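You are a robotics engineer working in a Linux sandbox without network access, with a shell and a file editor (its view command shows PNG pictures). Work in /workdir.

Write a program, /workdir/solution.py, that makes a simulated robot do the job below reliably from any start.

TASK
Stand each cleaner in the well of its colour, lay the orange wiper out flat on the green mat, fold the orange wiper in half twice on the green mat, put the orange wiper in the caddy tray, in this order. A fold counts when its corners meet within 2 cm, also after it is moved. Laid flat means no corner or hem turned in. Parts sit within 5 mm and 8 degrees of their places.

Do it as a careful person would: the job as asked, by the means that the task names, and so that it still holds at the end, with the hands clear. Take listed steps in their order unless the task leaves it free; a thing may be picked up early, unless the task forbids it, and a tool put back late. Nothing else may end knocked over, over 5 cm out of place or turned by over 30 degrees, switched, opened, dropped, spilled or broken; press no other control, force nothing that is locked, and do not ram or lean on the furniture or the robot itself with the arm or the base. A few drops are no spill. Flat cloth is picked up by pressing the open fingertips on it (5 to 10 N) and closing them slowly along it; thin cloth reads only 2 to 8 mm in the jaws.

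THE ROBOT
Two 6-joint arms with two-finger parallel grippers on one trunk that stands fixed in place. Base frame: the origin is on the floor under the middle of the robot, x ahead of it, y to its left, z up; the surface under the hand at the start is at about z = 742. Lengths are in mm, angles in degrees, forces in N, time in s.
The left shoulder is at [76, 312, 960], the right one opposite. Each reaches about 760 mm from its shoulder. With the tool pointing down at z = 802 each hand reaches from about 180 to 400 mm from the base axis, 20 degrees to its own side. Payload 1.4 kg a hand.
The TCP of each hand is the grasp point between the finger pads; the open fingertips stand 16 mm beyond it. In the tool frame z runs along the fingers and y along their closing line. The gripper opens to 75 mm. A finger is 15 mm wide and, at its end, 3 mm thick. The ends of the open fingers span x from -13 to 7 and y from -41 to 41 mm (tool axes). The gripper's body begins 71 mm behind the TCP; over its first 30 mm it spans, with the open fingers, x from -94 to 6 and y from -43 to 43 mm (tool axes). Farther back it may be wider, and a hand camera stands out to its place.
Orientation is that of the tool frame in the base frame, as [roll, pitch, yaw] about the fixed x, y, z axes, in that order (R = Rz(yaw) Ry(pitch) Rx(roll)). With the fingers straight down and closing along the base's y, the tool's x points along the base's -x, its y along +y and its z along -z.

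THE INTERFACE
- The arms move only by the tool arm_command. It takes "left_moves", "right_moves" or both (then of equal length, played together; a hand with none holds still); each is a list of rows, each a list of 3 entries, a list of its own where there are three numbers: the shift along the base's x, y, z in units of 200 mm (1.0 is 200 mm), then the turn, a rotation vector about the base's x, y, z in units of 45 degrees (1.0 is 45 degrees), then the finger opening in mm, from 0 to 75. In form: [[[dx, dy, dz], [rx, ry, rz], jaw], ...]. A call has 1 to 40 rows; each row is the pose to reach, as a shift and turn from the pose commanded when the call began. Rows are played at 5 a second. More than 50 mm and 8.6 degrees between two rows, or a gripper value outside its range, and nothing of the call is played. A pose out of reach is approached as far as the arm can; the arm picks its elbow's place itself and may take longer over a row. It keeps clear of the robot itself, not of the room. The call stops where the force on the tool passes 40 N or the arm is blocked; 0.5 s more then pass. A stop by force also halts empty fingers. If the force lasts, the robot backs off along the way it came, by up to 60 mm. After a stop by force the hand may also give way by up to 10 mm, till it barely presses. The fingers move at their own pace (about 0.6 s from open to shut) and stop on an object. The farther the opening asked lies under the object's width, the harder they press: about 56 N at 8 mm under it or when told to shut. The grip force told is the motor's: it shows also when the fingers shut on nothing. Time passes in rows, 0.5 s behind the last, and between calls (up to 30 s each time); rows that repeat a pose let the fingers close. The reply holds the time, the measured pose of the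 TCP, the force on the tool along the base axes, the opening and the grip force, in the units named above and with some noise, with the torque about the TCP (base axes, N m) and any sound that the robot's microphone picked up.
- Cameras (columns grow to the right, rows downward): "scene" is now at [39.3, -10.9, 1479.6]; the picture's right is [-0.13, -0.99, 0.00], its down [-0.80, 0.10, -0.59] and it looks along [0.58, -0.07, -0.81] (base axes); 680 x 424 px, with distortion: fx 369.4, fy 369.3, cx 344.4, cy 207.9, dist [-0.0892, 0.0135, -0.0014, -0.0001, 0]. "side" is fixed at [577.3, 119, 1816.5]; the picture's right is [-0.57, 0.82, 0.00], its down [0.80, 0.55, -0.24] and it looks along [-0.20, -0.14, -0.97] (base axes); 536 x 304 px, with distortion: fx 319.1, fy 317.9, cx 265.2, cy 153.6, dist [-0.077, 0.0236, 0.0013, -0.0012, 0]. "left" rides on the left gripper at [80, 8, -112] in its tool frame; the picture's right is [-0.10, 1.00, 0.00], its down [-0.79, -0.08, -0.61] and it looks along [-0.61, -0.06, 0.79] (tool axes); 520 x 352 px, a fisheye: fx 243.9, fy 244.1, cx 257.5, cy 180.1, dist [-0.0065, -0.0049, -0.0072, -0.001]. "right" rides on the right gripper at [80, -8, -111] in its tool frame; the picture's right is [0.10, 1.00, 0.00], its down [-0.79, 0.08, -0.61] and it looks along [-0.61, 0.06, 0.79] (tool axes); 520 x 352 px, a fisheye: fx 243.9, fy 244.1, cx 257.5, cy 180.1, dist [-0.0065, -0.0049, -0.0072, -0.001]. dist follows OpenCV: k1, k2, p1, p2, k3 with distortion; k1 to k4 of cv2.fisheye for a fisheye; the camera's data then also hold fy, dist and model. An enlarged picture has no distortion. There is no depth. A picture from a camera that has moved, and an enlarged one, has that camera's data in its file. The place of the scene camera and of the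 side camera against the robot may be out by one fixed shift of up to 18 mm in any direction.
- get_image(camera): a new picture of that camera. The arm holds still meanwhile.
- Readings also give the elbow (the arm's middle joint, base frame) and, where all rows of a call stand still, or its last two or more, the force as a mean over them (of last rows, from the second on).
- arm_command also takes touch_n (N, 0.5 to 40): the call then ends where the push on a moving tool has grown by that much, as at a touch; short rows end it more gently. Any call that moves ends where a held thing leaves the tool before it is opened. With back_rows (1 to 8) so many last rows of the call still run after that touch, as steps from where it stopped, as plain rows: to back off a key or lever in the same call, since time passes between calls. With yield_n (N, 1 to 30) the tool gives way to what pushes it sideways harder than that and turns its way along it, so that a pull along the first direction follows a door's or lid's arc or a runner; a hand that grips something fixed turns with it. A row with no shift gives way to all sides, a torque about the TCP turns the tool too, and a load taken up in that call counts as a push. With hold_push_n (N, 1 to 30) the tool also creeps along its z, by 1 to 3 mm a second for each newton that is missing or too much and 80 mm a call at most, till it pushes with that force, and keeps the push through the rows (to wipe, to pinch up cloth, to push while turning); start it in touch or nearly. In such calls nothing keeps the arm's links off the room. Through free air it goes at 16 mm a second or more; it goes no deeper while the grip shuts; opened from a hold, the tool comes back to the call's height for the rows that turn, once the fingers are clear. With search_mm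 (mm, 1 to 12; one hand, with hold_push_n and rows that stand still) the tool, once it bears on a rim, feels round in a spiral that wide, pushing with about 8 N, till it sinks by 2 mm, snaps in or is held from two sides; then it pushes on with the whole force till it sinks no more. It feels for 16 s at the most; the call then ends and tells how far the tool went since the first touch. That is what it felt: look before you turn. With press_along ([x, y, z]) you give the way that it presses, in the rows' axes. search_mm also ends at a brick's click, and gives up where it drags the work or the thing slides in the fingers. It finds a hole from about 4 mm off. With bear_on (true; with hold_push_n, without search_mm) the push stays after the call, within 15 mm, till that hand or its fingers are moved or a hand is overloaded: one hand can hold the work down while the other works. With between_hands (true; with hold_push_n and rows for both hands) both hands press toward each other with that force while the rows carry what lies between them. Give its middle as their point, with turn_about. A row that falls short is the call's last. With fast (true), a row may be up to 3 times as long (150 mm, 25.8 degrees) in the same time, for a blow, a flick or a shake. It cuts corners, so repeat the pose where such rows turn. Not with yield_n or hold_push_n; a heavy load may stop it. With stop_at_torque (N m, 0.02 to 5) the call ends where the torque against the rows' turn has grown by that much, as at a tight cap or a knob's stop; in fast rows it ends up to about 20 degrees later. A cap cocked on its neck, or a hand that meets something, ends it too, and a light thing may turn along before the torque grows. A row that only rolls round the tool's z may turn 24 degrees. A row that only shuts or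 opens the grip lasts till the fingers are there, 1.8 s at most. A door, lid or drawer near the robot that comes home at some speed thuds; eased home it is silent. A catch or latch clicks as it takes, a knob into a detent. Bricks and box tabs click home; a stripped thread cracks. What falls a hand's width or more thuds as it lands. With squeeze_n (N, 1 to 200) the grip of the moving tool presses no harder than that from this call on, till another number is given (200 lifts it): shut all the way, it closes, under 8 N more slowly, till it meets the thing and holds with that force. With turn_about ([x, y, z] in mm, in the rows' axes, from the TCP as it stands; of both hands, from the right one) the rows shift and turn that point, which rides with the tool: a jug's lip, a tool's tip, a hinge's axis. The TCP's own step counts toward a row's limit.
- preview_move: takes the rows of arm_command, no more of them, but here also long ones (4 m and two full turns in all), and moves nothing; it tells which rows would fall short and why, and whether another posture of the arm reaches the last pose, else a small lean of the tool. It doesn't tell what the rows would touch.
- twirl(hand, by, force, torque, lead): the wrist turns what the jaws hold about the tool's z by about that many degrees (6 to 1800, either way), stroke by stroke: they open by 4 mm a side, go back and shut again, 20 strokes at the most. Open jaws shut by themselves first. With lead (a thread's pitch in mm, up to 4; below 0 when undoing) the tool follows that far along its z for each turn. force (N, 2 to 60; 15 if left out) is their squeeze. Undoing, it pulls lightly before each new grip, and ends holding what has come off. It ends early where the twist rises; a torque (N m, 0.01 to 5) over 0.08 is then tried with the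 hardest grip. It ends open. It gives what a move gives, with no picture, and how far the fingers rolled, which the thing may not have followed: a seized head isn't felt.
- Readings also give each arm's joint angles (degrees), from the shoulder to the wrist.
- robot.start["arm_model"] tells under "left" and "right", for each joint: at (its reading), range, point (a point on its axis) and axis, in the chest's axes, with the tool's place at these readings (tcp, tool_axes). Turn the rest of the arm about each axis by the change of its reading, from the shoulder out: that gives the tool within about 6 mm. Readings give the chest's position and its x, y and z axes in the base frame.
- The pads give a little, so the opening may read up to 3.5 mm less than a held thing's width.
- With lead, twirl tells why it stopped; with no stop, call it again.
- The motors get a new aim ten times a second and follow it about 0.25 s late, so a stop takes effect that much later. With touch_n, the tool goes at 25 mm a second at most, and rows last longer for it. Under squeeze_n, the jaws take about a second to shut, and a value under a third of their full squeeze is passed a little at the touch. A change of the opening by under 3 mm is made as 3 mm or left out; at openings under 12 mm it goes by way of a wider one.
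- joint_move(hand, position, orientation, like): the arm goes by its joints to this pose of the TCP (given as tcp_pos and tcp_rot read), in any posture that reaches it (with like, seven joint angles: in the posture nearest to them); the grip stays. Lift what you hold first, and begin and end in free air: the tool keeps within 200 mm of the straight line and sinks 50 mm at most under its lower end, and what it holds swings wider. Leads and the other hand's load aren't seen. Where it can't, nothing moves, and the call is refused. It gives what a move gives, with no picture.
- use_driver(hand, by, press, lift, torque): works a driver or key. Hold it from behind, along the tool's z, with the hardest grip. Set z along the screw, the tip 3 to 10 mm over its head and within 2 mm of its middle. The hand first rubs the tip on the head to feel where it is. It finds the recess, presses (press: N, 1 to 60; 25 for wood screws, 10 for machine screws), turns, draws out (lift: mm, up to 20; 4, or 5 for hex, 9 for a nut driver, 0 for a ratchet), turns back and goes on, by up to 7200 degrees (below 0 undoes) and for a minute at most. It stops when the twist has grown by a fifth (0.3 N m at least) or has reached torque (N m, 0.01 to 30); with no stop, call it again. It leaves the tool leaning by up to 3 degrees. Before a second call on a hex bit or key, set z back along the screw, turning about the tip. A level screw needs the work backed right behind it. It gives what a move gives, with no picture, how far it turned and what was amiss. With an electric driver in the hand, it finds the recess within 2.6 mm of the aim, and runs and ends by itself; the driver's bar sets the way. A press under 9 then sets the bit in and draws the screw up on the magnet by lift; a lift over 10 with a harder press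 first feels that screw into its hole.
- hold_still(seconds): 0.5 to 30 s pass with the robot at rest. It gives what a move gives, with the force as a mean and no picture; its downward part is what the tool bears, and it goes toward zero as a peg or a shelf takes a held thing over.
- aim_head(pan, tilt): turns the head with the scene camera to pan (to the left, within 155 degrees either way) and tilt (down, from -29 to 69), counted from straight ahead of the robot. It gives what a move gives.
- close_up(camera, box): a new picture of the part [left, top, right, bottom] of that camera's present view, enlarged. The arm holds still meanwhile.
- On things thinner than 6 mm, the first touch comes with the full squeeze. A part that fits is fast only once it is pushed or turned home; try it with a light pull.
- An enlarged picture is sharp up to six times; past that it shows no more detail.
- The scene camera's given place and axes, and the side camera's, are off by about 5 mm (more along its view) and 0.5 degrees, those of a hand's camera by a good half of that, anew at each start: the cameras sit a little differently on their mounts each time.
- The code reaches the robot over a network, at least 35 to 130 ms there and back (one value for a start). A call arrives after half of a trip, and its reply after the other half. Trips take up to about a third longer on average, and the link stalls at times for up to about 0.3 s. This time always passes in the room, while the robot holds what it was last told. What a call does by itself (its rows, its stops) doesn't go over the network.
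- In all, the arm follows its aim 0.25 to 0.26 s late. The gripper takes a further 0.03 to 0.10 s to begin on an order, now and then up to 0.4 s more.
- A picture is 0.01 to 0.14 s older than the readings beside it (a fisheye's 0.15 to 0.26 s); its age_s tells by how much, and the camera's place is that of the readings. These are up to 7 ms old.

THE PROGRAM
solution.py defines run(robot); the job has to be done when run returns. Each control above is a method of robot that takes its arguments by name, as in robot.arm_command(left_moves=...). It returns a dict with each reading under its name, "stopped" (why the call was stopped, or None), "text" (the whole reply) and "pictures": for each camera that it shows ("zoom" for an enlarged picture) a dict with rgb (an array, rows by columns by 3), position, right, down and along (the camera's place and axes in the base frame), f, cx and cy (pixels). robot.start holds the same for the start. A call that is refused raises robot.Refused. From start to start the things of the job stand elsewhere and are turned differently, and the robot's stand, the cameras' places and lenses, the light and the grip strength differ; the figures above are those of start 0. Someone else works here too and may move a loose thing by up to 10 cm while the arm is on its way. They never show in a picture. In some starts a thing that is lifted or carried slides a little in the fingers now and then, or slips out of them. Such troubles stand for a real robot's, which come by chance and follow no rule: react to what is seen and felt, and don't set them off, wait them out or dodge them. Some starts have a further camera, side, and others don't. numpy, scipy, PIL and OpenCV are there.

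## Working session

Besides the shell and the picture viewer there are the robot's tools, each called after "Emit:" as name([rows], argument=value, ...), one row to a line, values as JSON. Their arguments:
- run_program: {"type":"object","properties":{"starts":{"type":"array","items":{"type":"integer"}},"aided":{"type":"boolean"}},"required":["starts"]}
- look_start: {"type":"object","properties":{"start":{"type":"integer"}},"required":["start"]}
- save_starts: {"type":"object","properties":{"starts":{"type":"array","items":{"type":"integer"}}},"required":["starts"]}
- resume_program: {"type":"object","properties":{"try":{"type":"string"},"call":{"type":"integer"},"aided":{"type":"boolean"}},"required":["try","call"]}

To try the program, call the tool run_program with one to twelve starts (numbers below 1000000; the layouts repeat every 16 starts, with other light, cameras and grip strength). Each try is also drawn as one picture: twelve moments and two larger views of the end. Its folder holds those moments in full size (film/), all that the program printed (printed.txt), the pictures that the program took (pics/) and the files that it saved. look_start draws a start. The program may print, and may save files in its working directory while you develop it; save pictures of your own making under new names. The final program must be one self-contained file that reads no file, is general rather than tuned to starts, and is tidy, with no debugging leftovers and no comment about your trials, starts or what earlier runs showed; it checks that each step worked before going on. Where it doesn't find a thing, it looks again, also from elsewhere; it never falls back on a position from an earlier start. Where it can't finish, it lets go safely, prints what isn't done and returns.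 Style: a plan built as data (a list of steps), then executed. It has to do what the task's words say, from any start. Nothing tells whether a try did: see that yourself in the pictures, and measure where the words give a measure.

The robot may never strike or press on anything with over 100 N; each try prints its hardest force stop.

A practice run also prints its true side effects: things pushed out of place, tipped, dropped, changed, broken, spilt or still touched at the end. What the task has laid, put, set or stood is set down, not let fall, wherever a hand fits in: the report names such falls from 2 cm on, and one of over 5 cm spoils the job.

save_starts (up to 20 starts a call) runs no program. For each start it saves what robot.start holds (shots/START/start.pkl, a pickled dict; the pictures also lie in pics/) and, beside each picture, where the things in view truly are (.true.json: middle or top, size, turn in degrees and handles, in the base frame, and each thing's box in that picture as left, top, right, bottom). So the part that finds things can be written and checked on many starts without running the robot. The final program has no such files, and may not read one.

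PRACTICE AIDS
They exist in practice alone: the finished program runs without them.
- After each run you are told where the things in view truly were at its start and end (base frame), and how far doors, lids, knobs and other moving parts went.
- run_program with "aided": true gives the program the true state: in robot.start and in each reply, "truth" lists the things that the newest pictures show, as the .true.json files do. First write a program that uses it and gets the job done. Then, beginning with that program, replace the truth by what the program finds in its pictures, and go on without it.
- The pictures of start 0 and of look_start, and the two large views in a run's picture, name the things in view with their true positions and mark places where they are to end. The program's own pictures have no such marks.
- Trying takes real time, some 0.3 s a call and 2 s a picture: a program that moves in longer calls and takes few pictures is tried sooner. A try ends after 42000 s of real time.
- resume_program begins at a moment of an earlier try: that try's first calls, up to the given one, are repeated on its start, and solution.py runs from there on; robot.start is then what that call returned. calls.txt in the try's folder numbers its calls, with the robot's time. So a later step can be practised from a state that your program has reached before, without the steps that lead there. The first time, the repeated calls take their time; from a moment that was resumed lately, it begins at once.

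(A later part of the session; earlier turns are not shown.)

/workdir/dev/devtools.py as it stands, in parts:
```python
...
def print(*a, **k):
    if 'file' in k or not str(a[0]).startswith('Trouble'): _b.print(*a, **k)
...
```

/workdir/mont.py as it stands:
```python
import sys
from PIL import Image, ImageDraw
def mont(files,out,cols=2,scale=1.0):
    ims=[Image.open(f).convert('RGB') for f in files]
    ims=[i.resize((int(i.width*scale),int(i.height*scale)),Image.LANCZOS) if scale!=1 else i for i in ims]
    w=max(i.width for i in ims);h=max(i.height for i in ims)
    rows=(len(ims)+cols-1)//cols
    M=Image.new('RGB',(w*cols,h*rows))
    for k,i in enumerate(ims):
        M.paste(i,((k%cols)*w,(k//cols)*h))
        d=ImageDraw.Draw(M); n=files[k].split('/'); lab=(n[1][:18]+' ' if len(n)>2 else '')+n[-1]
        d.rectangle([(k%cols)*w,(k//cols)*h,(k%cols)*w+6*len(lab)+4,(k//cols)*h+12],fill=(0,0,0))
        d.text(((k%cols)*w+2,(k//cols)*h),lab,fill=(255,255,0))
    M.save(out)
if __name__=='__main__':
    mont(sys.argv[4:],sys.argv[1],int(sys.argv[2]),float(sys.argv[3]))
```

View /workdir/v/m.png

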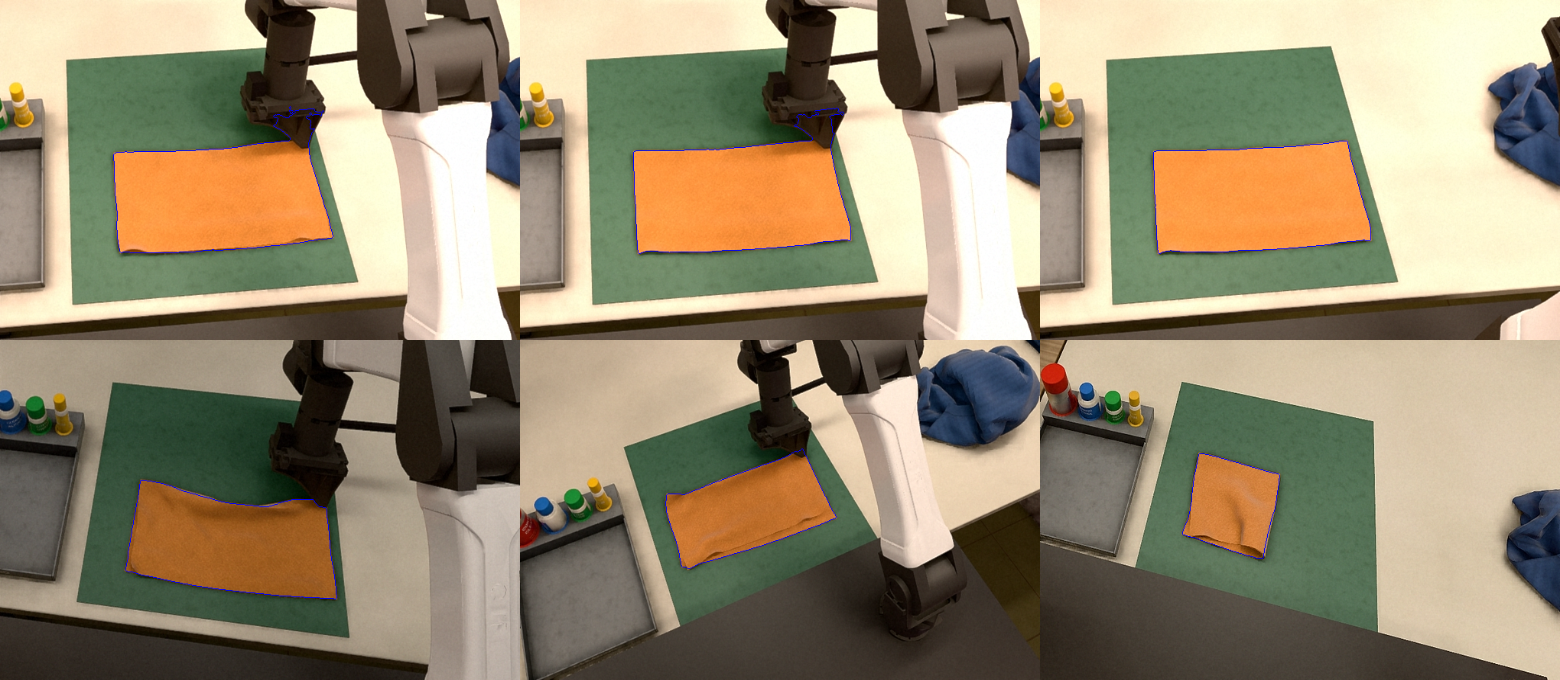

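```bash
cd /workdir/dev && cat fold1.py; python fold1.py 098 099 100 | cut -c1-200; grep -n "orange" ../src/30_vision.py; sed -n '/^def mask_of/,/^def largest/p' ../src/30_vision.py
```

```text
import sys,glob,re
for run in sys.argv[1:]:
  for f in sorted(glob.glob(f'/workdir/runs/{run}_*/dev.log')):
    on=False
    for l in open(f):
        if 'FLAT' in l: on=True; out=[f.split('/')[-2][:3]+'/'+f.split('start')[1].split('/')[0]]; T={}; top=None
        if on and top is None and '== ' in l: c=eval(re.search(r' C (.*) d ',l)[1]); top=[q[0]>400 for q in c]
        if not on: continue
        m=re.search(r'(down|shut) (?:\[(.*?)\] )?(left|right) tip \[(.*?)\]',l)
        if m:
            x=float(m[4].split()[0])
            if m[1]=='down': T[m[3]]=float(m[2].split()[0])
            else: out.append(f"{m[3][0]}dx{x-T[m[3]]:+.0f}")
        m=re.search(r'overhang (left|right) \[(.*?)\] (\S+)',l)
        if m: out.append(f"{m[1][0]}{[round(float(x)) for x in m[2].split()]}")
        if 'TROUBLE' in l: print(*out,'TROUBLE'); on=False
        m=re.search(r'== half (\S+) C (.*) d ',l)
        if m:
            c=sorted(eval(m[2]),key=lambda q:-q[1]); o=eval(m[2])
            for pair in (c[:2],c[2:]):
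                pair.sort(key=lambda q:top[o.index(q)]); out.append(tuple(a-b for a,b in zip(*pair)))
            out.append(m[1])
        if 'half?' in l: print(*out,l.split('half?')[1].strip()); on=False
098/160 rdx+2 ldx+3 l[-110, 134] r[-126, 136] (8, 9, 4) (1, 10, 7) 0.506 [153.8 295.  142.9 305.1] [ 5.9  2.6  3.9 12.6]
098/161 ldx+3 rdx+5 l[-126, 135] r[-132, 135] (1, -1, 2) (-1, -2, 3) 0.498 [150.6 296.5 143.8 297.1] [ 3.7 11.1  1.2  5.1]
098/163 ldx-3 rdx-0 l[-131, 136] r[-130, 133] (-7, -6, 0) (-1, -5, 1) 0.499 [148.5 289.5 147.3 301.1] [5.  5.4 1.2 7.8]
098/164 ldx-4 rdx+2 l[-136, 129] r[-127, 130] (-12, -7, 13) (-2, -5, 5) 0.504 [153.2 297.1 145.1 302.7] [ 7.   9.1  0.6 12.6]
098/164 ldx-2 rdx+1 l[-132, 135] r[-129, 132] (-4, 1, 0) (-2, 2, 1) 0.502 [147.  297.4 150.2 295.5] [3.3 1.  2.6 6.5]
098/165 rdx-0 ldx-1 l[-123, 132] r[-132, 131] (0, -6, 2) (1, -5, 7) 0.512 [154.4 303.1 140.  292. ] [2.9 4.8 0.7 6.4]
098/166 rdx+3 ldx-0 l[-133, 138] r[-130, 136] (-3, 2, 3) (2, 2, 4) 0.510 [152.6 296.2 148.9 297.7] [4.4 1.8 0.9 4. ]
098/167 rdx+8 ldx+1 l[-132, 138] r[-142, 118] rdx+7 r[-134, 119] (4, 9, 2) (-49, -8, 0) 0.527 [174.2 296.8 134.7 294.3] [4.  3.2 0.8 9.1]
098/168 rdx+5 ldx+1 l[-137, 137] r[-128, 134] (1, -6, 14) (1, 0, 4) 0.496 [152.3 289.1 145.9 298.6] [ 6.5 11.4  1.1  5.8]
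098/169 rdx+0 ldx+0 l[-124, 134] r[-130, 133] (-2, 0, 1) (0, -1, 3) 0.509 [151.9 295.1 149.  299.9] [ 5.4 11.9  0.8  6. ]
098/170 ldx+2 rdx+3 l[-134, 142] r[-131, 132] (-5, -3, 0) (2, 0, 11) 0.508 [151.4 293.9 149.9 300.1] [7.9 8.4 1.  5.7]
098/171 ldx-1 rdx-1 l[-130, 136] r[-132, 132] (1, -13, 17) (0, -1, 1) 0.507 [152.6 292.2 145.  298.3] [4.9 2.7 1.7 8.3]
099/172 rdx+2 ldx+2 l[-134, 140] r[-134, 134] (-2, -8, -1) (0, -7, 6) 0.492 [147.4 288.2 146.  303.7] [ 7.9  7.9  0.3 11.1]
099/173 rdx+6 ldx-1 l[-132, 136] r[-127, 132] (-4, 2, 0) (-2, 6, 1) 0.516 [152.6 298.1 151.6 297.5] [ 4.  11.3  0.9  5.8]
099/174 ldx-2 rdx-0 l[-138, 122] r[-131, 130] (-13, -22, 5) (3, -13, 0) 0.513 [153.6 289.5 150.3 312.1] [ 9.7  6.5  1.2 21.2]
099/174 ldx+1 rdx+4 l[-134, 137] r[-127, 134] (0, -10, 9) (-1, -5, 2) 0.502 [151.2 285.5 149.3 302.7] [ 6.8  3.   1.5 11.1]
099/175 rdx+4 ldx-0 l[-129, 139] r[-128, 136] (1, -5, 2) (4, -6, 0) 0.498 [147.3 292.4 148.1 301.2] [ 7.2 10.1  1.1  5.6]
099/176 ldx+1 rdx+1 l[-128, 135] r[-135, 132] (-2, 2, 1) (4, 10, 14) 0.496 [151.8 287.6 148.1 297.6] [5.6 4.3 1.  9. ]
099/177 ldx+2 rdx+3 l[-130, 133] r[-135, 132] (-10, -1, 0) (1, 7, 2) 0.501 [151.4 297.2 146.8 294.5] [ 3.9 12.3  1.7  3.8]
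099/178 ldx+4 rdx+3 l[-132, 140] r[-128, 133] (-3, -5, 10) (-2, 1, 1) 0.507 [148.  296.1 152.9 301. ] [ 1.6 10.4  1.2 15.7]
099/178 ldx-0 rdx+4 l[-115, 157] r[-129, 130] (33, 13, 5) (5, 32, 25) 0.520 [149.3 299.4 154.1 304.6] [ 4.4  9.5  1.2 11.2]
099/179 ldx-3 rdx-1 l[-130, 132] r[-131, 127] (-9, 3, 3) (-2, 9, 1) 0.503 [152.1 296.3 146.5 295.4] [3.8 9.1 1.5 2.6]
099/180 ldx+1 rdx-0 l[-134, 137] r[-131, 136] (-9, 2, 0) (-4, 3, 2) 0.509 [150.6 297.2 150.7 297. ] [4.3 9.9 1.8 3.7]
099/181 ldx+1 rdx+3 l[-129, 139] r[-126, 134] (-2, -2, 10) (0, 1, 2) 0.496 [153.4 289.9 146.5 294.9] [ 5.8 12.3  1.2  6.8]
099/182 rdx+0 ldx-1 l[-133, 136] r[-134, 133] (-1, 4, 1) (4, 6, 10) 0.499 [147.3 297.6 147.8 295.4] [3.  8.2 1.9 4.8]
099/183 ldx+1 rdx+9 l[-136, 138] r[-141, 117] (0, 4, 0) (-34, 12, 0) 0.521 [163.4 291.7 146.1 307.1] [13.6  3.2  1.  10.4]
100/184 rdx+2 ldx+1 l[-132, 134] r[-130, 135] (-2, 3, 1) (-2, 1, 1) 0.495 [152.4 289.1 142.7 294.7] [7.  4.6 1.1 4.5]
100/184 rdx-1 ldx-3 l[-117, 144] r[-119, 136] TROUBLE
100/185 ldx+0 rdx+1 l[-138, 124] r[-131, 139] TROUBLE
100/185 ldx-0 rdx+1 l[-133, 137] r[-133, 139] (-3, 1, 6) (-3, 8, 0) 0.500 [151.1 296.8 147.5 294.3] [ 6.  11.6  7.4  5.3]
100/186 ldx+1 rdx-3 l[-123, 136] r[-120, 141] TROUBLE
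100/186 ldx-2 rdx-2 l[-131, 125] r[-117, 135] TROUBLE
100/186 ldx-0 rdx+1 l[-133, 134] r[-121, 136] (-8, -9, 3) (18, 3, 2) 0.495 [156.1 300.3 136.  293.9] [4.9 0.  4.8 5.2]
100/187 rdx-3 ldx-1 l[-130, 135] r[-132, 129] (-2, 3, 1) (4, 4, 6) 0.495 [149.2 288.8 146.5 298. ] [6.4 7.1 0.7 6.9]
100/188 ldx+2 rdx+1 l[-130, 136] r[-130, 128] (-1, -1, 6) (2, 4, 2) 0.503 [151.5 294.4 147.6 296.5] [5.1 9.2 0.5 5.7]
100/189 ldx-1 rdx-1 l[-135, 134] r[-134, 133] (-9, 2, 0) (3, 7, 13) 0.500 [151.1 293.1 148.1 295.1] [2.8 9.6 3.1 6.6]
100/190 ldx+0 rdx-1 l[-134, 137] r[-131, 135] (1, -12, 13) (0, -8, 1) 0.475 [128.1 293.4 145.3 305.2] [6.2 0.5 0.9 8.8]
100/190 rdx+1 ldx-2 l[-118, 146] r[-135, 137] TROUBLE
100/190 rdx-1 ldx-1 l[-120, 147] r[-133, 136] TROUBLE
100/191 rdx+2 ldx-0 l[-139, 138] r[-133, 132] (-4, -15, 7) (-2, 2, 1) 0.495 [148.7 290.  147.9 296.6] [8.2 0.3 1.3 5.6]
100/192 ldx+0 rdx+2 l[-135, 140] r[-131, 136] (-4, 2, 4) (0, 6, 2) 0.531 [193.6 318.  113.3 285.7] [3.7 0.3 1.1 6.9]
100/192 ldx-1 rdx+2 l[-134, 140] r[-134, 135] (-35, 0, 2) (-28, 2, 0) 0.538 [175.7 310.9 129.5 287.3] [3.5 2.8 0.9 4.4]
100/193 rdx-1 ldx+0 l[-130, 137] r[-128, 132] (-2, 1, 6) (0, 1, 4) 0.501 [155.1 297.7 141.5 294.1] [ 4.6 12.6  0.9  6. ]
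100/195 rdx-3 ldx+2 l[-135, 121] r[-134, 128] TROUBLE
6:COLOURS = {"mat": (80, 185, 0.12, 0.14), "orange": (15, 36, 0.5, 0.14), "red": (-15, 15, 0.6, 0.14),
def mask_of(picture, colour):
    smooth = cv2.GaussianBlur(np.float32(picture.rgb), (0, 0), 0.8)
    return ndimage.binary_opening(coloured(smooth, colour))


def largest(mask):
```

```bash
cd /workdir/dev && cat > regrip.py <<'EOF'
import sys,glob,re
import numpy as np
for run in sys.argv[1:]:
  for f in sorted(glob.glob(f'/workdir/runs/{run}_*/dev.log')):
    name=f.split('/')[-2][:3]+'/'+f.split('start')[1].split('/')[0]; w=None; c=None; out=None; n=0
    for l in open(f):
        if 'REGRIP' in l: w=l.split()[-1]; n+=1
        m=re.search(r'== (\w+) (\S+) C (.*) d ',l)
        if m:
            c=eval(m[3])
            if m[1]=='half' and out:
                s=sorted(c,key=lambda q:-q[1]); print(out,'H',[int(np.linalg.norm(np.subtract(*p))) for p in (s[:2],s[2:])]); out=None
        if 'sides' in l: sides=l.split('sides')[1].strip()
        if 'FLAT' in l:
            far=sorted([q for q in c if q[0]>400],key=lambda q:-q[1]); near=sorted([q for q in c if q[0]<=400],key=lambda q:-q[1])
            out=f"{name} n{n} w{w} far z {[q[2]-743 for q in far]} near z {[q[2]-743 for q in near]} dx {[a[0]-b[0] for a,b in zip(far,near)]} {sides.split('flaw')[0]}"
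        m=re.search(r'overhang (left|right) \[(.*?)\] (\S+)',l)
        if m and out: out+=f" {m[1][0]}{[round(float(x)) for x in m[2].split()]}"
        if 'TROUBLE' in l and out: print(out,'X'); out=None
EOF
python regrip.py 098 099 100
```

```text
098/160 n7 w1.8 far z [15, 4] near z [0, 0] dx [285, 290] [291.7 288.6 296.2 293.8] cuts [2.2 0.5 4.1 3.3]  l[-110, 134] r[-126, 136] H [12, 12]
098/161 n4 w1.7 far z [12, 1] near z [0, 1] dx [285, 287] [293.4 285.  297.1 296.1] cuts [2.1 4.8 4.5 4.1]  l[-126, 135] r[-132, 135] H [2, 3]
098/163 n5 w1.7 far z [10, 9] near z [0, 0] dx [294, 287] [293.9 289.7 291.2 295.5] cuts [2.8 1.  1.3 3.2]  l[-131, 136] r[-130, 133] H [9, 5]
098/164 n2 w0.7 far z [8, 7] near z [11, 4] dx [287, 292] [297.4 291.9 290.5 292.9] cuts [7.4 1.6 6.6 8.4]  l[-136, 129] r[-127, 130] H [19, 7]
098/164 n6 w1.6 far z [0, 0] near z [0, 0] dx [290, 295] [295.8 287.2 297.2 297.2] cuts [2.5 5.  6.8 6.3]  l[-132, 135] r[-129, 132] H [4, 3]
098/165 n3 w1.5 far z [5, 1] near z [0, 12] dx [292, 289] [291.9 291.  291.9 289.2] cuts [2.2 5.9 3.3 3.8]  l[-123, 132] r[-132, 131] H [6, 8]
098/166 n2 w2.3 far z [12, 23] near z [0, 0] dx [292, 273] [292.9 292.5 299.9 294.4] cuts [6.  2.3 2.4 1.6]  l[-133, 138] r[-130, 136] H [4, 4]
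098/167 n3 w0.0 far z [4, 0] near z [0, 0] dx [293, 296] [290.9 291.2 298.6 287.9] cuts [2.3 3.3 4.3 3.9]  l[-132, 138] r[-142, 118] r[-134, 119] H [10, 49]
098/168 n7 w2.3 far z [13, 16] near z [14, 3] dx [286, 275] [298.8 290.  296.5 297.4] cuts [7.5 5.  1.5 9.5]  l[-137, 137] r[-128, 134] H [15, 4]
098/169 n3 w1.9 far z [22, 6] near z [0, 1] dx [270, 294] [299.6 288.5 287.5 299.4] cuts [4.5 2.2 6.  4. ]  l[-124, 134] r[-130, 133] H [2, 3]
098/170 n2 w1.7 far z [9, 0] near z [1, 8] dx [291, 290] [297.2 289.6 292.9 297.3] cuts [8.  3.6 1.2 2.7]  l[-134, 142] r[-131, 132] H [5, 11]
098/171 n6 w1.6 far z [12, 1] near z [10, 0] dx [286, 292] [297.6 289.6 296.2 294. ] cuts [5.4 4.7 2.5 7.6]  l[-130, 136] r[-132, 132] H [21, 1]
099/172 n3 w1.8 far z [0, 7] near z [0, 8] dx [293, 291] [293.5 289.4 296.2 288.4] cuts [7.5 3.  5.9 3.1]  l[-134, 140] r[-134, 134] H [8, 9]
099/173 n3 w1.5 far z [17, 11] near z [0, 0] dx [283, 290] [291.5 289.1 300.2 298.6] cuts [5.1 1.4 5.7 4.3]  l[-132, 136] r[-127, 132] H [4, 6]
099/174 n2 w0.0 far z [8, 0] near z [4, -2] dx [287, 280] [291.4 294.8 294.3 290.9] cuts [9.7 2.7 5.8 8.7]  l[-138, 122] r[-131, 130] H [26, 13]
099/174 n4 w2.6 far z [8, 2] near z [8, 0] dx [290, 297] [298.7 280.6 283.8 301.6] cuts [5.9 3.7 0.5 9.3]  l[-134, 137] r[-127, 134] H [13, 5]
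099/175 n3 w1.5 far z [13, 4] near z [0, 0] dx [291, 293] [299.  289.1 287.8 293.4] cuts [4.2 2.8 0.8 3.4]  l[-129, 139] r[-128, 136] H [5, 7]
099/176 n4 w1.9 far z [19, 6] near z [-1, 10] dx [280, 288] [295.  289.2 291.8 289.6] cuts [7.9 2.6 2.2 4. ]  l[-128, 135] r[-135, 132] H [3, 17]
099/177 n4 w0.0 far z [19, 14] near z [0, 0] dx [279, 285] [296.9 285.4 296.  300.1] cuts [6.5 3.7 7.5 5.6]  l[-130, 133] r[-135, 132] H [10, 7]
099/178 n4 w1.8 far z [12, 0] near z [10, 0] dx [283, 295] [295.8 294.8 296.8 288.1] cuts [ 4.2  4.   4.1 10.8]  l[-132, 140] r[-128, 133] H [11, 2]
099/178 n10 w0.0 far z [15, 0] near z [0, 17] dx [282, 288] [291.2 290.2 293.1 293. ] cuts [10.7  3.9  3.6  4.8]  l[-115, 157] r[-129, 130] H [35, 40]
099/179 n4 w1.5 far z [15, 1] near z [2, 0] dx [281, 290] [288.7 284.4 295.7 294. ] cuts [5.8 3.8 4.3 4.9]  l[-130, 132] r[-131, 127] H [9, 9]
099/180 n6 w0.0 far z [17, 14] near z [0, 0] dx [277, 283] [297.  285.9 294.4 297.9] cuts [3.3 3.5 5.4 3.1]  l[-134, 137] r[-131, 136] H [9, 5]
099/181 n3 w1.9 far z [11, 0] near z [7, 0] dx [287, 296] [295.4 282.7 297.9 296.3] cuts [3.8 2.3 1.  7. ]  l[-129, 139] r[-126, 134] H [10, 2]
099/182 n6 w1.9 far z [14, 0] near z [0, 9] dx [288, 292] [287.8 281.5 298.6 298.6] cuts [6.6 2.2 5.1 3.5]  l[-133, 136] r[-134, 133] H [4, 12]
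099/183 n6 w1.7 far z [8, 6] near z [0, 0] dx [289, 293] [297.3 284.3 296.  293.7] cuts [4.3 0.5 0.9 9.3]  l[-136, 138] r[-141, 117] H [4, 36]
100/184 n4 w1.9 far z [0, 0] near z [0, 2] dx [293, 295] [296.7 287.4 287.4 298.3] cuts [2.9 5.8 2.5 2.5]  l[-132, 134] r[-130, 135] H [3, 2]
100/184 n6 w1.9 far z [0, 0] near z [0, 0] dx [294, 293] [298.1 284.6 285.7 296.6] cuts [7.1 5.2 3.8 5. ]  l[-117, 144] r[-119, 136] X
100/185 n3 w1.7 far z [12, 3] near z [1, 0] dx [288, 295] [297.9 291.6 291.5 287.8] cuts [1.  2.2 5.8 1.2]  l[-138, 124] r[-131, 139] X
100/185 n5 w2.0 far z [14, 3] near z [5, 0] dx [282, 288] [295.7 288.4 294.  294.6] cuts [6.3 1.3 4.1 4.7]  l[-133, 137] r[-133, 139] H [6, 8]
100/186 n5 w1.5 far z [3, 16] near z [0, 0] dx [289, 288] [294.5 289.8 292.1 298.3] cuts [5.6 3.8 3.5 9.7]  l[-123, 136] r[-120, 141] X
100/186 n8 w1.5 far z [17, 4] near z [0, 0] dx [274, 292] [300.9 291.4 287.1 296.6] cuts [6.  2.6 3.9 2.8]  l[-131, 125] r[-117, 135] X
100/186 n10 w1.9 far z [15, 0] near z [0, 0] dx [281, 296] [298.5 288.9 296.1 298.1] cuts [4.1 2.7 6.9 4.2]  l[-133, 134] r[-121, 136] H [12, 18]
100/187 n4 w1.6 far z [11, 7] near z [0, 4] dx [289, 286] [293.8 290.4 300.  292.6] cuts [5.7 2.6 5.8 3.8]  l[-130, 135] r[-132, 129] H [3, 8]
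100/188 n7 w0.0 far z [15, 0] near z [0, 3] dx [285, 283] [288.1 289.8 298.1 298. ] cuts [5.8 6.8 4.4 4.5]  l[-130, 136] r[-130, 128] H [6, 4]
100/189 n5 w1.7 far z [15, 0] near z [0, 11] dx [275, 289] [294.6 285.2 296.8 295. ] cuts [8.2 3.8 5.  7. ]  l[-135, 134] r[-134, 133] H [9, 15]
100/190 n7 w1.8 far z [5, 4] near z [13, 0] dx [284, 294] [295.9 292.7 292.6 292.4] cuts [3.2 4.1 2.7 9.2]  l[-134, 137] r[-131, 135] H [17, 8]
100/190 n10 w2.0 far z [0, 6] near z [0, 0] dx [284, 294] [299.1 286.9 293.  297.6] cuts [9.3 0.3 6.6 6.1]  l[-118, 146] r[-135, 137] X
100/190 n12 w1.8 far z [0, 6] near z [0, 0] dx [285, 293] [296.  288.1 295.1 297.1] cuts [8.4 1.2 6.7 5. ]  l[-120, 147] r[-133, 136] X
100/191 n2 w1.9 far z [14, 1] near z [7, 0] dx [286, 296] [298.2 292.4 290.7 288.7] cuts [4.4 3.8 1.6 7.3]  l[-139, 138] r[-133, 132] H [17, 3]
100/192 n8 w1.8 far z [0, 1] near z [6, 0] dx [291, 292] [301.1 290.9 293.3 295.9] cuts [4.6 8.1 8.1 4.9]  l[-135, 140] r[-131, 136] H [6, 6]
100/192 n10 w0.0 far z [16, 14] near z [3, 0] dx [279, 284] [300.3 287.  295.5 301.9] cuts [4.4 6.3 5.  4.2]  l[-134, 140] r[-134, 135] H [35, 28]
100/193 n4 w0.0 far z [12, 13] near z [7, 2] dx [288, 286] [295.7 287.6 298.7 296.8] cuts [0.9 3.8 0.7 7.6]  l[-130, 137] r[-128, 132] H [6, 4]
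100/195 n9 w1.7 far z [16, 0] near z [13, 12] dx [285, 287] [288.3 294.6 293.5 288.1] cuts [8.3 4.5 4.5 1.7]  l[-135, 121] r[-134, 128] X
```

```bash
cd /workdir && grep -nE "TROUBLE|survey|order" runs/100_start194/dev.log | cut -c1-170 | sed -n 14,40p; ls runs/100_start194/my | grep before | grep jpg | tail -3; python mont.py v/m.png 2 1 $(ls runs/100_start194/my/*before.jpg | tail -1) $(ls runs/100_start194/my/*survey.jpg | tail -1)
```

```text
46:[72 t88] order green r c28 lean34 az30/80 | yellow r c30 lean40 az20/90 | red l c17 lean34 az-30/-70 |
72:[106 t132] survey red [615.3  71.5 865. ] err [-0.8  0.4  0.5] tilt 0
73:[106 t132] survey blue [469.   94.9 844. ] err [-0.1 -0.2 -1. ] tilt 0
75:[107 t132] survey green [469.  48. 834.] err [-0.1  0.8 -1. ] tilt 0
76:[107 t132] survey yellow [534.5 108.3 850. ] err [-0.6  0.1  0. ] tilt 0
77:[107 t132] order yellow r c30 lean40 az20/90 | red l c17 lean34 az-30/-70 |
103:[145 t182] survey red [615.3  71.5 865. ] err [-0.8  0.4  0.5] tilt 0
104:[145 t182] survey blue [469.   94.9 844. ] err [-0.1 -0.2 -1. ] tilt 0
105:[145 t182] survey green [469.  48. 834.] err [-0.1  0.8 -1. ] tilt 0
107:[146 t182] survey yellow [468.4   7.8 854. ] err [-0.8 -0.3 -1. ] tilt 0
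108:[146 t182] order red l c16 lean34 az-30/-70 |
109:[149 t187] TROUBLE the swab tube has been moved
112:[153 t192] survey red [615.3  71.5 865. ] err [-0.8  0.4  0.5] tilt 0
113:[153 t192] survey blue [469.   94.9 844. ] err [-0.1 -0.2 -1. ] tilt 0
114:[153 t192] survey green [469.  48. 834.] err [-0.1  0.8 -1. ] tilt 0
115:[153 t192] survey yellow [468.4   7.8 854. ] err [-0.8 -0.3 -1. ] tilt 0
116:[154 t192] survey red [615.3  71.5 865. ] err [-0.8  0.4  0.5] tilt 0
117:[154 t192] survey blue [469.   94.9 844. ] err [-0.1 -0.2 -1. ] tilt 0
118:[154 t192] survey green [469.  48. 834.] err [-0.1  0.8 -1. ] tilt 0
119:[154 t192] survey yellow [468.4   7.8 854. ] err [-0.8 -0.3 -1. ] tilt 0
120:[154 t192] order red l c16 lean34 az-30/-70 |
121:[157 t198] TROUBLE the swab tube has been moved
124:[161 t202] survey red [615.3  71.5 865. ] err [-0.8  0.4  0.5] tilt 0
125:[161 t202] survey blue [469.   94.9 844. ] err [-0.1 -0.2 -1. ] tilt 0
126:[161 t202] survey green [469.  48. 834.] err [-0.1  0.8 -1. ] tilt 0
127:[161 t202] survey yellow [468.4   7.8 854. ] err [-0.8 -0.3 -1. ] tilt 0
128:[162 t202] survey red [615.3  71.5 865. ] err [-0.8  0.4  0.5] tilt 0
069_before.jpg
073_before.jpg
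077_before.jpg
```

View /workdir/v/m.png

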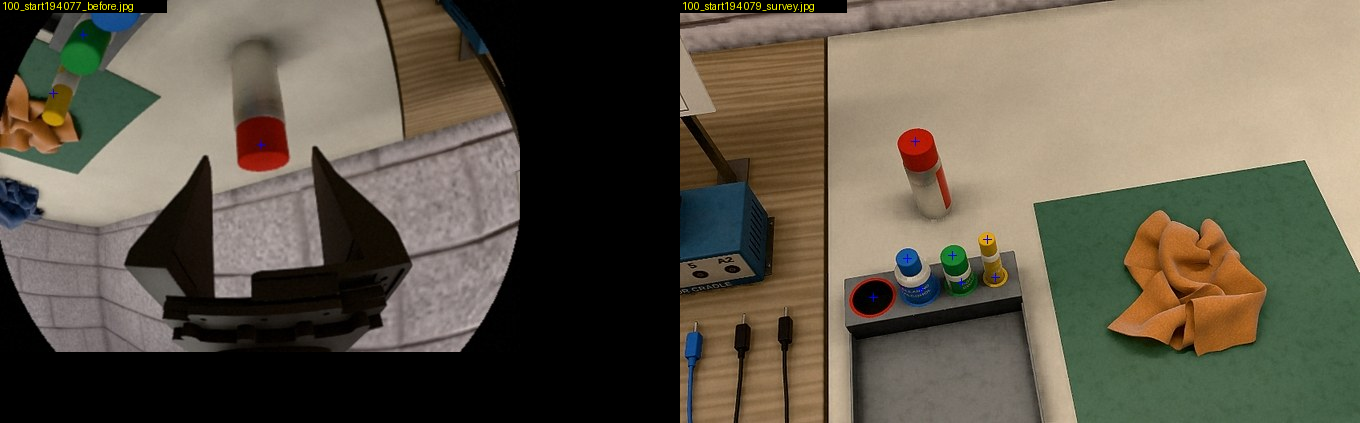

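```bash
cd /workdir && cat src/10_geometry.py src/20_rig.py
```

```text
"""Stand four cleaners in their wells, then spread, fold and stow a wiper.

Lengths are in mm and angles in degrees. Places are given in a frame that is
the robot's base frame as the scene camera sees it, levelled on the green mat.
"""
import contextlib
import functools
import itertools
from collections import namedtuple

import cv2
import numpy as np
from scipy import ndimage, optimize
from scipy.spatial import KDTree
from scipy.spatial.transform import Rotation

HANDS = ("left", "right")
OTHER = {"left": "right", "right": "left"}
SIDE = {"left": 1.0, "right": -1.0}
UP = np.array([0.0, 0.0, 1.0])

MAT_Z, MAT_SIZE = 742.0, 381.0
TABLE_Z = 740.0
WIPER_SIZE = 296.0
FINGERTIP = np.array([0.0, 0.0, 14.0])

Pose = namedtuple("Pose", "pos rot")


class Trouble(Exception):
    """A step did not work out."""


# ---------------------------------------------------------------- geometry

def vec(*parts):
    return np.hstack(parts).astype(float)


def length(v):
    return np.linalg.norm(v, axis=-1)


def unit(v):
    return v / np.maximum(length(v), 1e-9)[..., None]


def heading(v):
    return np.degrees(np.arctan2(v[..., 1], v[..., 0]))


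def toward(angle):
    angle = np.radians(angle)
    return np.stack([np.cos(angle), np.sin(angle)], axis=-1)


def leftward(v):
    return np.stack([-v[..., 1], v[..., 0]], axis=-1)


def wrap(angle, period=360.0):
    return (angle + period / 2) % period - period / 2


def at_height(xy, z):
    xy = np.asarray(xy, float)[..., :2]
    return np.concatenate([xy, np.broadcast_to(z, xy.shape[:-1])[..., None]], axis=-1)


def turn(rotvec):
    shape = np.shape(rotvec)[:-1] + (3, 3)
    return Rotation.from_rotvec(np.reshape(rotvec, (-1, 3)), degrees=True).as_matrix().reshape(shape)


def turn_between(start, end):
    return Rotation.from_matrix(end @ start.T).as_rotvec(degrees=True)


def tool(azimuth, lean):
    """Tool axes with a level closing line and the fingers leaning toward azimuth."""
    angles = np.stack(np.broadcast_arrays(azimuth, np.negative(lean)), axis=-1)
    return Rotation.from_euler("ZY", angles, degrees=True).as_matrix() * [-1.0, 1.0, -1.0]


def azimuth_of(pose):
    return heading(-leftward(pose.rot[:2, 1]))


def lean_of(pose):
    return np.degrees(np.arcsin(-pose.rot[2, 0]))


def tip_pose(point, rot):
    """The pose that puts the fingertips at a point."""
    return Pose(point - rot @ FINGERTIP, rot)


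def tip_of(pose):
    return pose.pos + pose.rot @ FINGERTIP


def stacked(poses):
    return Pose(*map(np.array, zip(*poses)))


def shifted(pose, shift):
    return Pose(pose.pos + shift, pose.rot)


def between(start, end, share):
    return Pose(start.pos + share * (end.pos - start.pos),
                turn(share * turn_between(start.rot, end.rot)) @ start.rot)


# --------------------------------------------------------- arm and gripper

class Arm:
    """The joints of one arm, and how far the hand truly lies from its readings."""

    LIMITS = np.array([[-110.0, -60, 26, -88, -70, -118], [110, 118, 170, 88, 70, 118]])
    WRIST, MOTOR = vec(44.0, 0.0, 166.3), 42.0  # from the wrist to the TCP; the radius of the wrist's motor
    SAG = vec(0, 0.065, 0.1, 0.25, 0.7, 0)  # degrees for each N m that a joint bears
    # The errors are: six joint zeros, shift and tilt of the base, turn and shift of the camera.
    USUAL_ERRORS = vec(0, -0.6, 0.3, np.zeros(6), 0.1, -0.7, np.zeros(6))
    ERROR_SPREAD = vec(0.5, 0.5, 0.5, 1.3, 1.5, 3, 5, 5, 5, 0.2, 0.3, 0.3, 0.3, 0.3, 2.8, 2.8, 2.8)

    def __init__(self, hand):
        self.base = vec(60, 300 * SIDE[hand], 960)
        self.errors = self.USUAL_ERRORS

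    def lower(self, by):
        """Take note that the hand is truly lower than was thought."""
        self.errors = self.errors - by * np.eye(len(self.errors))[8]

    def bearing(self, point):
        return heading(point[..., :2] - self.base[:2])

    def angles(self, pose):
        """Joint angles, from the base to the wrist, for one pose or an array of them."""
        upper_arm, forearm = 264.0, np.hypot(245.0, 60.0)
        wrist = pose.pos - pose.rot @ self.WRIST - self.base
        swing = heading(wrist)
        hand = turn(-np.multiply.outer(swing, UP)) @ pose.rot * [-1, 1, -1]
        pitch = np.arctan2(hand[..., 0, 2], hand[..., 2, 2])
        out = length(wrist[..., :2]) - 20.0 + 74.0 * np.sin(pitch)
        rise = wrist[..., 2] + 74.0 * np.cos(pitch)
        bend = np.arccos(np.clip((out ** 2 + rise ** 2 - upper_arm ** 2 - forearm ** 2)
                                 / (2 * upper_arm * forearm), -1, 1))
        shoulder = np.arctan2(out, rise) - np.arctan2(forearm * np.sin(bend), upper_arm + forearm * np.cos(bend))
        elbow = bend + np.arctan2(60.0, 245.0)
        return np.degrees(np.stack([np.radians(swing), shoulder, elbow, pitch + np.pi - shoulder - elbow,
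                                    -np.arcsin(np.clip(hand[..., 1, 2], -1, 1)),
                                    np.arctan2(hand[..., 1, 0], hand[..., 1, 1])], axis=-1))

    def links(self, angles):
        """Axis and place of each joint, and the pose of the tool."""
        axes, places, place, rot = [], [], self.base, np.eye(3)
        chain = ((2, (20, 0, 0)), (1, (0, 0, 264)), (1, (-60, 0, 245)),
                 (1, (0, 0, -74)), (0, (0, 0, 0)), (2, (-44, 0, -166.3)))
        for angle, (axis, link) in zip(angles - [0, 0, 0, 180, 0, 0], chain):
            axes.append(rot[:, axis])
            places.append(place)
            rot = rot @ turn(angle * np.eye(3)[axis])
            place = place + rot @ link
        return np.array(axes), np.array(places), Pose(place, rot * [-1, 1, -1])

    def slack(self, angles):
        """How far the joints stand from their readings."""
        axes, places, pose = self.links(angles)
        centres = np.vstack([(places[1:4] + places[2:5]) / 2,
                             places[4] + [[0, 0, 30], [15, 0, 90]] @ pose.rot.T])
        moments = np.cross(centres - places[:, None], -0.00981 * UP) * vec(1.2, 1.0, 0.4, 0.4, 0.7)[:, None]
        return self.errors[:6] + self.SAG * np.triu(np.einsum("jmk,jk->jm", moments, axes), -1).sum(axis=1)

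    def true(self, read):
        angles, tilt = self.angles(read), turn(vec(self.errors[9:11], 0))
        pose = self.links(angles + self.slack(angles))[2]
        return Pose(self.base + self.errors[6:9] + tilt @ (pose.pos - self.base), tilt @ pose.rot)

    def true_angles(self, pose):
        tilt = turn(vec(self.errors[9:11], 0))
        return self.angles(Pose(self.base + (pose.pos - self.base - self.errors[6:9]) @ tilt, tilt.T @ pose.rot))

    def told(self, pose):
        """What the arm has to read for the hand to be truly at this pose."""
        angles = self.true_angles(pose)
        return self.links(angles - self.slack(angles))[2]

    def room(self, pose):
        """Degrees left to the nearest joint limit; below 0 if out of reach."""
        angles = self.true_angles(pose) - self.errors[:6]
        return np.minimum(angles - self.LIMITS[0], self.LIMITS[1] - angles).min(axis=-1)

    def motor(self, pose):
        """The middle of the motor that stands out from the wrist, for one pose or an array of them."""
        wrist = pose.pos - pose.rot @ self.WRIST
        return wrist + 70 * unit(np.cross(pose.rot[..., 2], at_height(leftward(wrist[..., :2] - self.base[:2]), 0)))

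    def limbs(self, pose):
        """The upper arm, the forearm and the wrist, as obstacles to the other hand."""
        joints, motor = self.links(self.true_angles(pose))[1], self.motor(pose)
        return [Link(joints[1], joints[2], 60.0), Link(joints[2], joints[3], 55.0),
                Link(joints[3], motor, self.MOTOR), Link(joints[4], motor, self.MOTOR)]

    def clearance(self, pose, points, obstacles):
        """The least distance from points of the tool, and from the wrist's motor, to the obstacles."""
        motor = self.motor(pose)
        return np.min([clearance(pose, points, obstacles)]
                      + [thing.distance(motor) - self.MOTOR for thing in obstacles if not isinstance(thing, Wall)], axis=0)

    def camera(self, read, mount):
        """The true pose of a camera that is said to sit at mount in the tool frame."""
        pose = self.true(read)
        return Pose(pose.pos + pose.rot @ (mount.pos + self.errors[14:]),
                    pose.rot @ turn(self.errors[11:14]) @ mount.rot)

    def swing_to(self, start, end, draw):
        """Poses on the way that turns all joints evenly, with the hand drawn in on the way by draw."""
        first, last = self.angles(start), self.angles(end)
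        poses = []
        for share in np.linspace(0, 1, 21)[1:-1]:
            pose = self.links(first + (last - first) * share)[2]
            poses.append(shifted(pose, vec(-draw * np.sin(np.pi * share) * toward(self.bearing(pose.pos)), 0)))
        return poses + [end]


def gripper_points(opening):
    """Points on the surface of the hand, in the tool frame."""
    points = []
    for z, back, thick in ((15, -8, 3), (5, -13, 4), (-5, -21, 7), (-16, -30, 10), (-28, -41, 15),
                           (-39, -55, 22), (-48, -72, 29), (-55, -95, 31), (-70, -95, 31)):
        for x in np.linspace(back, 7, 2 + int(-back / 14)):
            points += [(x, side * (opening / 2 + out), z)
                       for side in (-1, 1) for out in np.linspace(0, thick, 2 + thick // 16)]
    points += itertools.product(np.linspace(-94, 6, 8), np.linspace(-46, 46, 7), (-64, -88))
    for z in (-105, -125, -145, -170, -200, -240):
        points += [(*(vec(-44, 0) + 32 * toward(angle)), z) for angle in range(0, 360, 30)]
    points += itertools.product(range(0, 70, 16), (-9, 9), [-126])
    points += itertools.product((75, 106), (-22, 0, 22), (-108, -141))
    return np.array(points, float)


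class Post(namedtuple("Post", "centre radius top")):
    """An upright cylinder that stands on the table."""

    def distance(self, points):
        flat = np.sqrt((points[..., 0] - self.centre[0]) ** 2 + (points[..., 1] - self.centre[1]) ** 2)
        return outside(flat - self.radius, points[..., 2] - self.top)


class Block(namedtuple("Block", "centre yaw half bottom top")):
    """An upright box."""

    def distance(self, points):
        (cos, sin), x, y = toward(self.yaw), points[..., 0] - self.centre[0], points[..., 1] - self.centre[1]
        flat = outside(abs(x * cos + y * sin) - self.half[0], abs(y * cos - x * sin) - self.half[1])
        return outside(flat, np.maximum(points[..., 2] - self.top, self.bottom - points[..., 2]))


class Wall(namedtuple("Wall", "point normal")):
    """An upright plane; the free side is the one that the normal points to."""

    def distance(self, points):
        return (points[..., :2] - self.point) @ self.normal


class Link(namedtuple("Link", "start end radius")):
    """A rod with round ends."""

    def distance(self, points):
        along = self.end - self.start
        share = np.clip((points - self.start) @ along / (along @ along), 0, 1)
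        return length(points - self.start - share[..., None] * along) - self.radius


class Cloud(KDTree):
    """A thing that is known by points on its surface."""

    def distance(self, points):
        return self.query(points, distance_upper_bound=90)[0].clip(max=90) - 8


def walls_between(tips):
    """For each hand, a wall half way to the other hand's fingertips, if that hand is at work too."""
    return {hand: [Wall((tip + tips[OTHER[hand]])[:2] / 2, unit((tip - tips[OTHER[hand]])[:2]))]
            if len(tips) > 1 else [] for hand, tip in tips.items()}


def outside(a, b):
    return np.sqrt(np.maximum(a, 0) ** 2 + np.maximum(b, 0) ** 2) + np.minimum(np.maximum(a, b), 0)


def placed(pose, points):
    """Where points of the tool are, for one pose or an array of them."""
    return points @ np.swapaxes(pose.rot, -1, -2) + pose.pos[..., None, :]


def clearance(pose, points, obstacles):
    """The least distance from points of the tool to the obstacles, for one pose or an array of them."""
    cloud = placed(pose, points)
    return np.min([thing.distance(cloud).min(axis=-1) for thing in obstacles], axis=0)


ROBOT_BODY = {"shelf": Block(vec(0, 0), 0.0, (173.0, 410.0), 800.0, 868.0),
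              "left shoulder": Post(vec(60, 300), 76.0, 1030.0), "right shoulder": Post(vec(60, -300), 76.0, 1030.0)}
TABLE = Block(vec(0, 0), 0.0, (2000.0, 2000.0), 0.0, MAT_Z)


# ------------------------------------------------------- cameras and motion

class Picture:
    """A picture together with the place and lens of its camera."""

    def __init__(self, data):
        self.rgb = data["rgb"]
        self.pos = np.array(data["position"], float)
        axes = np.array([data["right"], data["down"], data["along"]], float).T
        self.rot = Rotation.from_matrix(axes).as_matrix()
        self.lens = np.array([[data["f"], 0, data["cx"]], [0, data.get("fy", data["f"]), data["cy"]], [0, 0, 1.0]])
        self.dist = np.array(data["dist"], float) if "dist" in data else np.zeros(5)
        self.fisheye = data.get("model") == "fisheye"
        self.size = vec(self.rgb.shape[1], self.rgb.shape[0])

    def pixels(self, points):
        x, y, z = np.moveaxis((np.asarray(points, float) - self.pos) @ self.rot, -1, 0)
        if self.fisheye:
            off = np.maximum(np.hypot(x, y), 1e-9)
            angle = np.minimum(np.arctan2(off, z), 1.3)
            scale = angle * np.polyval(vec(self.dist[::-1], 1), angle ** 2) / off
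            x, y = x * scale, y * scale
        else:
            k1, k2, p1, p2, k3 = self.dist
            x, y = x / np.maximum(z, 1e-3), y / np.maximum(z, 1e-3)
            r2 = x * x + y * y
            scale = np.polyval([k3, k2, k1, 1], np.minimum(r2, 2.5))
            x, y = (x * scale + 2 * p1 * x * y + p2 * (r2 + 2 * x * x),
                    y * scale + 2 * p2 * x * y + p1 * (r2 + 2 * y * y))
        return np.stack([x, y], axis=-1) * self.lens.diagonal()[:2] + self.lens[:2, 2]

    def rays(self, pixels):
        pixels = np.asarray(pixels, float)
        flat = pixels.reshape(-1, 1, 2)
        if not len(flat):
            return np.zeros((0, 3))
        if self.fisheye:
            plane = cv2.fisheye.undistortPoints(flat, self.lens, self.dist)
        else:
            plane = cv2.undistortPointsIter(flat, self.lens, self.dist, None, None, (3, 20, 1e-6))
        return unit(at_height(plane.reshape(pixels.shape), 1.0)) @ self.rot.T

    def places(self, pixels, z):
        """Where the rays through these pixels come down to height z."""
        return strike(self.pos, self.rays(pixels), z)

    def inside(self, pixels, margin=0):
        return np.all((pixels >= margin) & (pixels <= self.size - 1 - margin), axis=-1)


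def strike(origin, rays, z):
    return origin[:2] + rays[..., :2] * ((z - origin[2]) / np.minimum(rays[..., 2], -1e-3))[..., None]


def sample(image, pixels):
    """Interpolated values of an image at any array of pixel places."""
    if image.ndim == 3:
        return np.stack([sample(image[..., k], pixels) for k in range(image.shape[2])], axis=-1)
    return ndimage.map_coordinates(image, [pixels[..., 1], pixels[..., 0]], np.float32, order=1, mode="nearest")


class Rig:
    """The robot, with the corrections found for its arms and its scene camera."""

    def __init__(self, robot):
        self.robot = robot
        self.state = dict(robot.start)
        self.arms = {hand: Arm(hand) for hand in HANDS}
        self.jaw = {hand: min(75.0, self.width(hand)) for hand in HANDS}
        self.scene_error = Pose(np.zeros(3), np.eye(3))
        self.lenses = dict(robot.start["pictures"])
        self.mounts = {hand: self.mount(hand, Picture(self.lenses[hand])) for hand in HANDS}

    def call(self, control, **arguments):
        try:
            reply = getattr(self.robot, control)(**arguments)
        except self.robot.Refused as refusal:
            raise Trouble(f"{control} was refused: {refusal}") from None
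        self.state.update(reply)
        return reply

    def reading(self, hand):
        return Pose(vec(self.state[hand + "_tcp_pos"]),
                    Rotation.from_euler("xyz", self.state[hand + "_tcp_rot"], degrees=True).as_matrix())

    def pose(self, hand):
        return self.arms[hand].true(self.reading(hand))

    def tip(self, hand):
        return tip_of(self.pose(hand))

    def width(self, hand):
        return self.state[hand + "_width"]

    def mount(self, hand, picture):
        read = self.reading(hand)
        return Pose((picture.pos - read.pos) @ read.rot, read.rot.T @ picture.rot)

    def placed(self, camera, data):
        picture = Picture(data)
        if camera == "scene":
            picture.pos, picture.rot = picture.pos + self.scene_error.pos, self.scene_error.rot @ picture.rot
        else:
            picture.pos, picture.rot = self.arms[camera].camera(self.reading(camera), self.mount(camera, picture))
        return picture

    def look(self, camera):
        self.lenses[camera] = self.call("get_image", camera=camera)["pictures"][camera]
        return self.placed(camera, self.lenses[camera])

    def view(self, camera):
        """The geometry of a camera's whole view as it is now, without a new picture."""
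        picture = self.placed(camera, self.lenses[camera])
        if camera != "scene":
            picture.pos, picture.rot = self.arms[camera].camera(self.reading(camera), self.mounts[camera])
        return picture

    def look_at(self, camera, points):
        """An enlarged picture that takes in these points."""
        view = self.view(camera)
        pixels = np.clip(view.pixels(points).reshape(-1, 2), 0, view.size)
        middle = (pixels.min(axis=0) + pixels.max(axis=0)) / 2
        half = np.minimum(np.maximum(np.ptp(pixels, axis=0) / 2 + 2, view.size / 12), view.size / 2)
        middle = np.clip(middle, half, view.size - half)
        box = [int(edge) for edge in vec(middle - half, middle + half)]
        return self.placed(camera, self.call("close_up", camera=camera, box=box)["pictures"]["zoom"])

    def wait(self, seconds):
        self.call("hold_still", seconds=seconds)

    def play(self, tracks, jaws=None, **options):
        """Play one reading a row for each hand in tracks; tell why the motion stopped, if it did."""
        count = len(next(iter(tracks.values())))
        openings = {hand: np.broadcast_to((jaws or {}).get(hand, self.jaw[hand]), count) for hand in tracks}
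        origins, done = {hand: self.reading(hand) for hand in tracks}, 0
        while done < count:
            rows = {hand: np.array([[(pose.pos - origins[hand].pos) / 200, turn_between(origins[hand].rot, pose.rot) / 45]
                                    for pose in track[done:done + 40]]) for hand, track in tracks.items()}
            # A call holds 40 rows at most, and its turn is kept well under half a circle.
            take = min(np.argmax(np.append(length(part[:, 1]) > 2.2, True)) for part in rows.values())
            stopped = self.call("arm_command", **options, **{
                hand + "_moves": [row.tolist() + [float(jaw)] for row, jaw in zip(part[:take], openings[hand][done:])]
                for hand, part in rows.items()})["stopped"]
            done += take
            origins = {hand: track[done - 1] for hand, track in tracks.items()}
            self.jaw.update({hand: float(openings[hand][done - 1]) for hand in tracks})
            if stopped:
                return stopped
            for hand, goal in origins.items():
                if "hold_push_n" not in options and length(self.reading(hand).pos - goal.pos) > 38:
                    return f"the {hand} hand fell short"
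        return None

    def try_move(self, routes, step=44.0, jaws=None, **options):
        """Lead the hands through their waypoints together, at up to step mm a row; tell why they stopped early."""
        routes = {hand: [self.reading(hand)] + [self.arms[hand].told(pose) for pose in
                                                (route if isinstance(route, list) else [route])]
                  for hand, route in routes.items()}
        legs = np.max([[max(length(b.pos - a.pos) / step, length(turn_between(a.rot, b.rot)) / 7.4, 1e-3)
                        for a, b in zip(route, route[1:])] for route in routes.values()], axis=0)
        ends = np.cumsum(vec(0, legs))
        pace = np.ones(int(np.ceil(ends[-1])) + (1 if ends[-1] > 2 else 0))
        pace[[0, -1]] = 0.5 if ends[-1] > 2 else 1.0
        marks = np.interp(np.cumsum(pace) / pace.sum() * ends[-1], ends, np.arange(len(ends)))
        leg = np.minimum(marks.astype(int), len(legs) - 1)
        tracks = {hand: [between(route[k], route[k + 1], mark - k) for k, mark in zip(leg, marks)]
                  for hand, route in routes.items()}
        return self.play(tracks, jaws, **options)

    def move(self, routes, step=44.0, jaws=None, **options):
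        stopped = self.try_move(routes, step, jaws, **options)
        if stopped:
            raise Trouble(f"a move ended early: {stopped}")

    def nudge(self, hand, pose):
        """Make a short move and let the hand come to rest."""
        start, goal = self.reading(hand), self.arms[hand].told(pose)
        count = 1 + int(max(length(goal.pos - start.pos) / 8, length(turn_between(start.rot, goal.rot)) / 4))
        stopped = self.play({hand: [between(start, goal, (k + 1) / count) for k in range(count)] + [goal]})
        if stopped:
            raise Trouble(f"a move ended early: {stopped}")

    def settle(self, poses, within=1.5):
        """Correct the hands till they rest at these poses."""
        for _ in range(4):
            if max(length(tip_of(pose) - self.tip(hand)) for hand, pose in poses.items()) < within:
                return
            self.move(poses, step=15)

    def stand(self, jaws, **options):
        """Play rows that stand still; jaws holds each hand's openings, one a row."""
        return self.play({hand: [self.reading(hand)] * len(row) for hand, row in jaws.items()}, jaws, **options)
```

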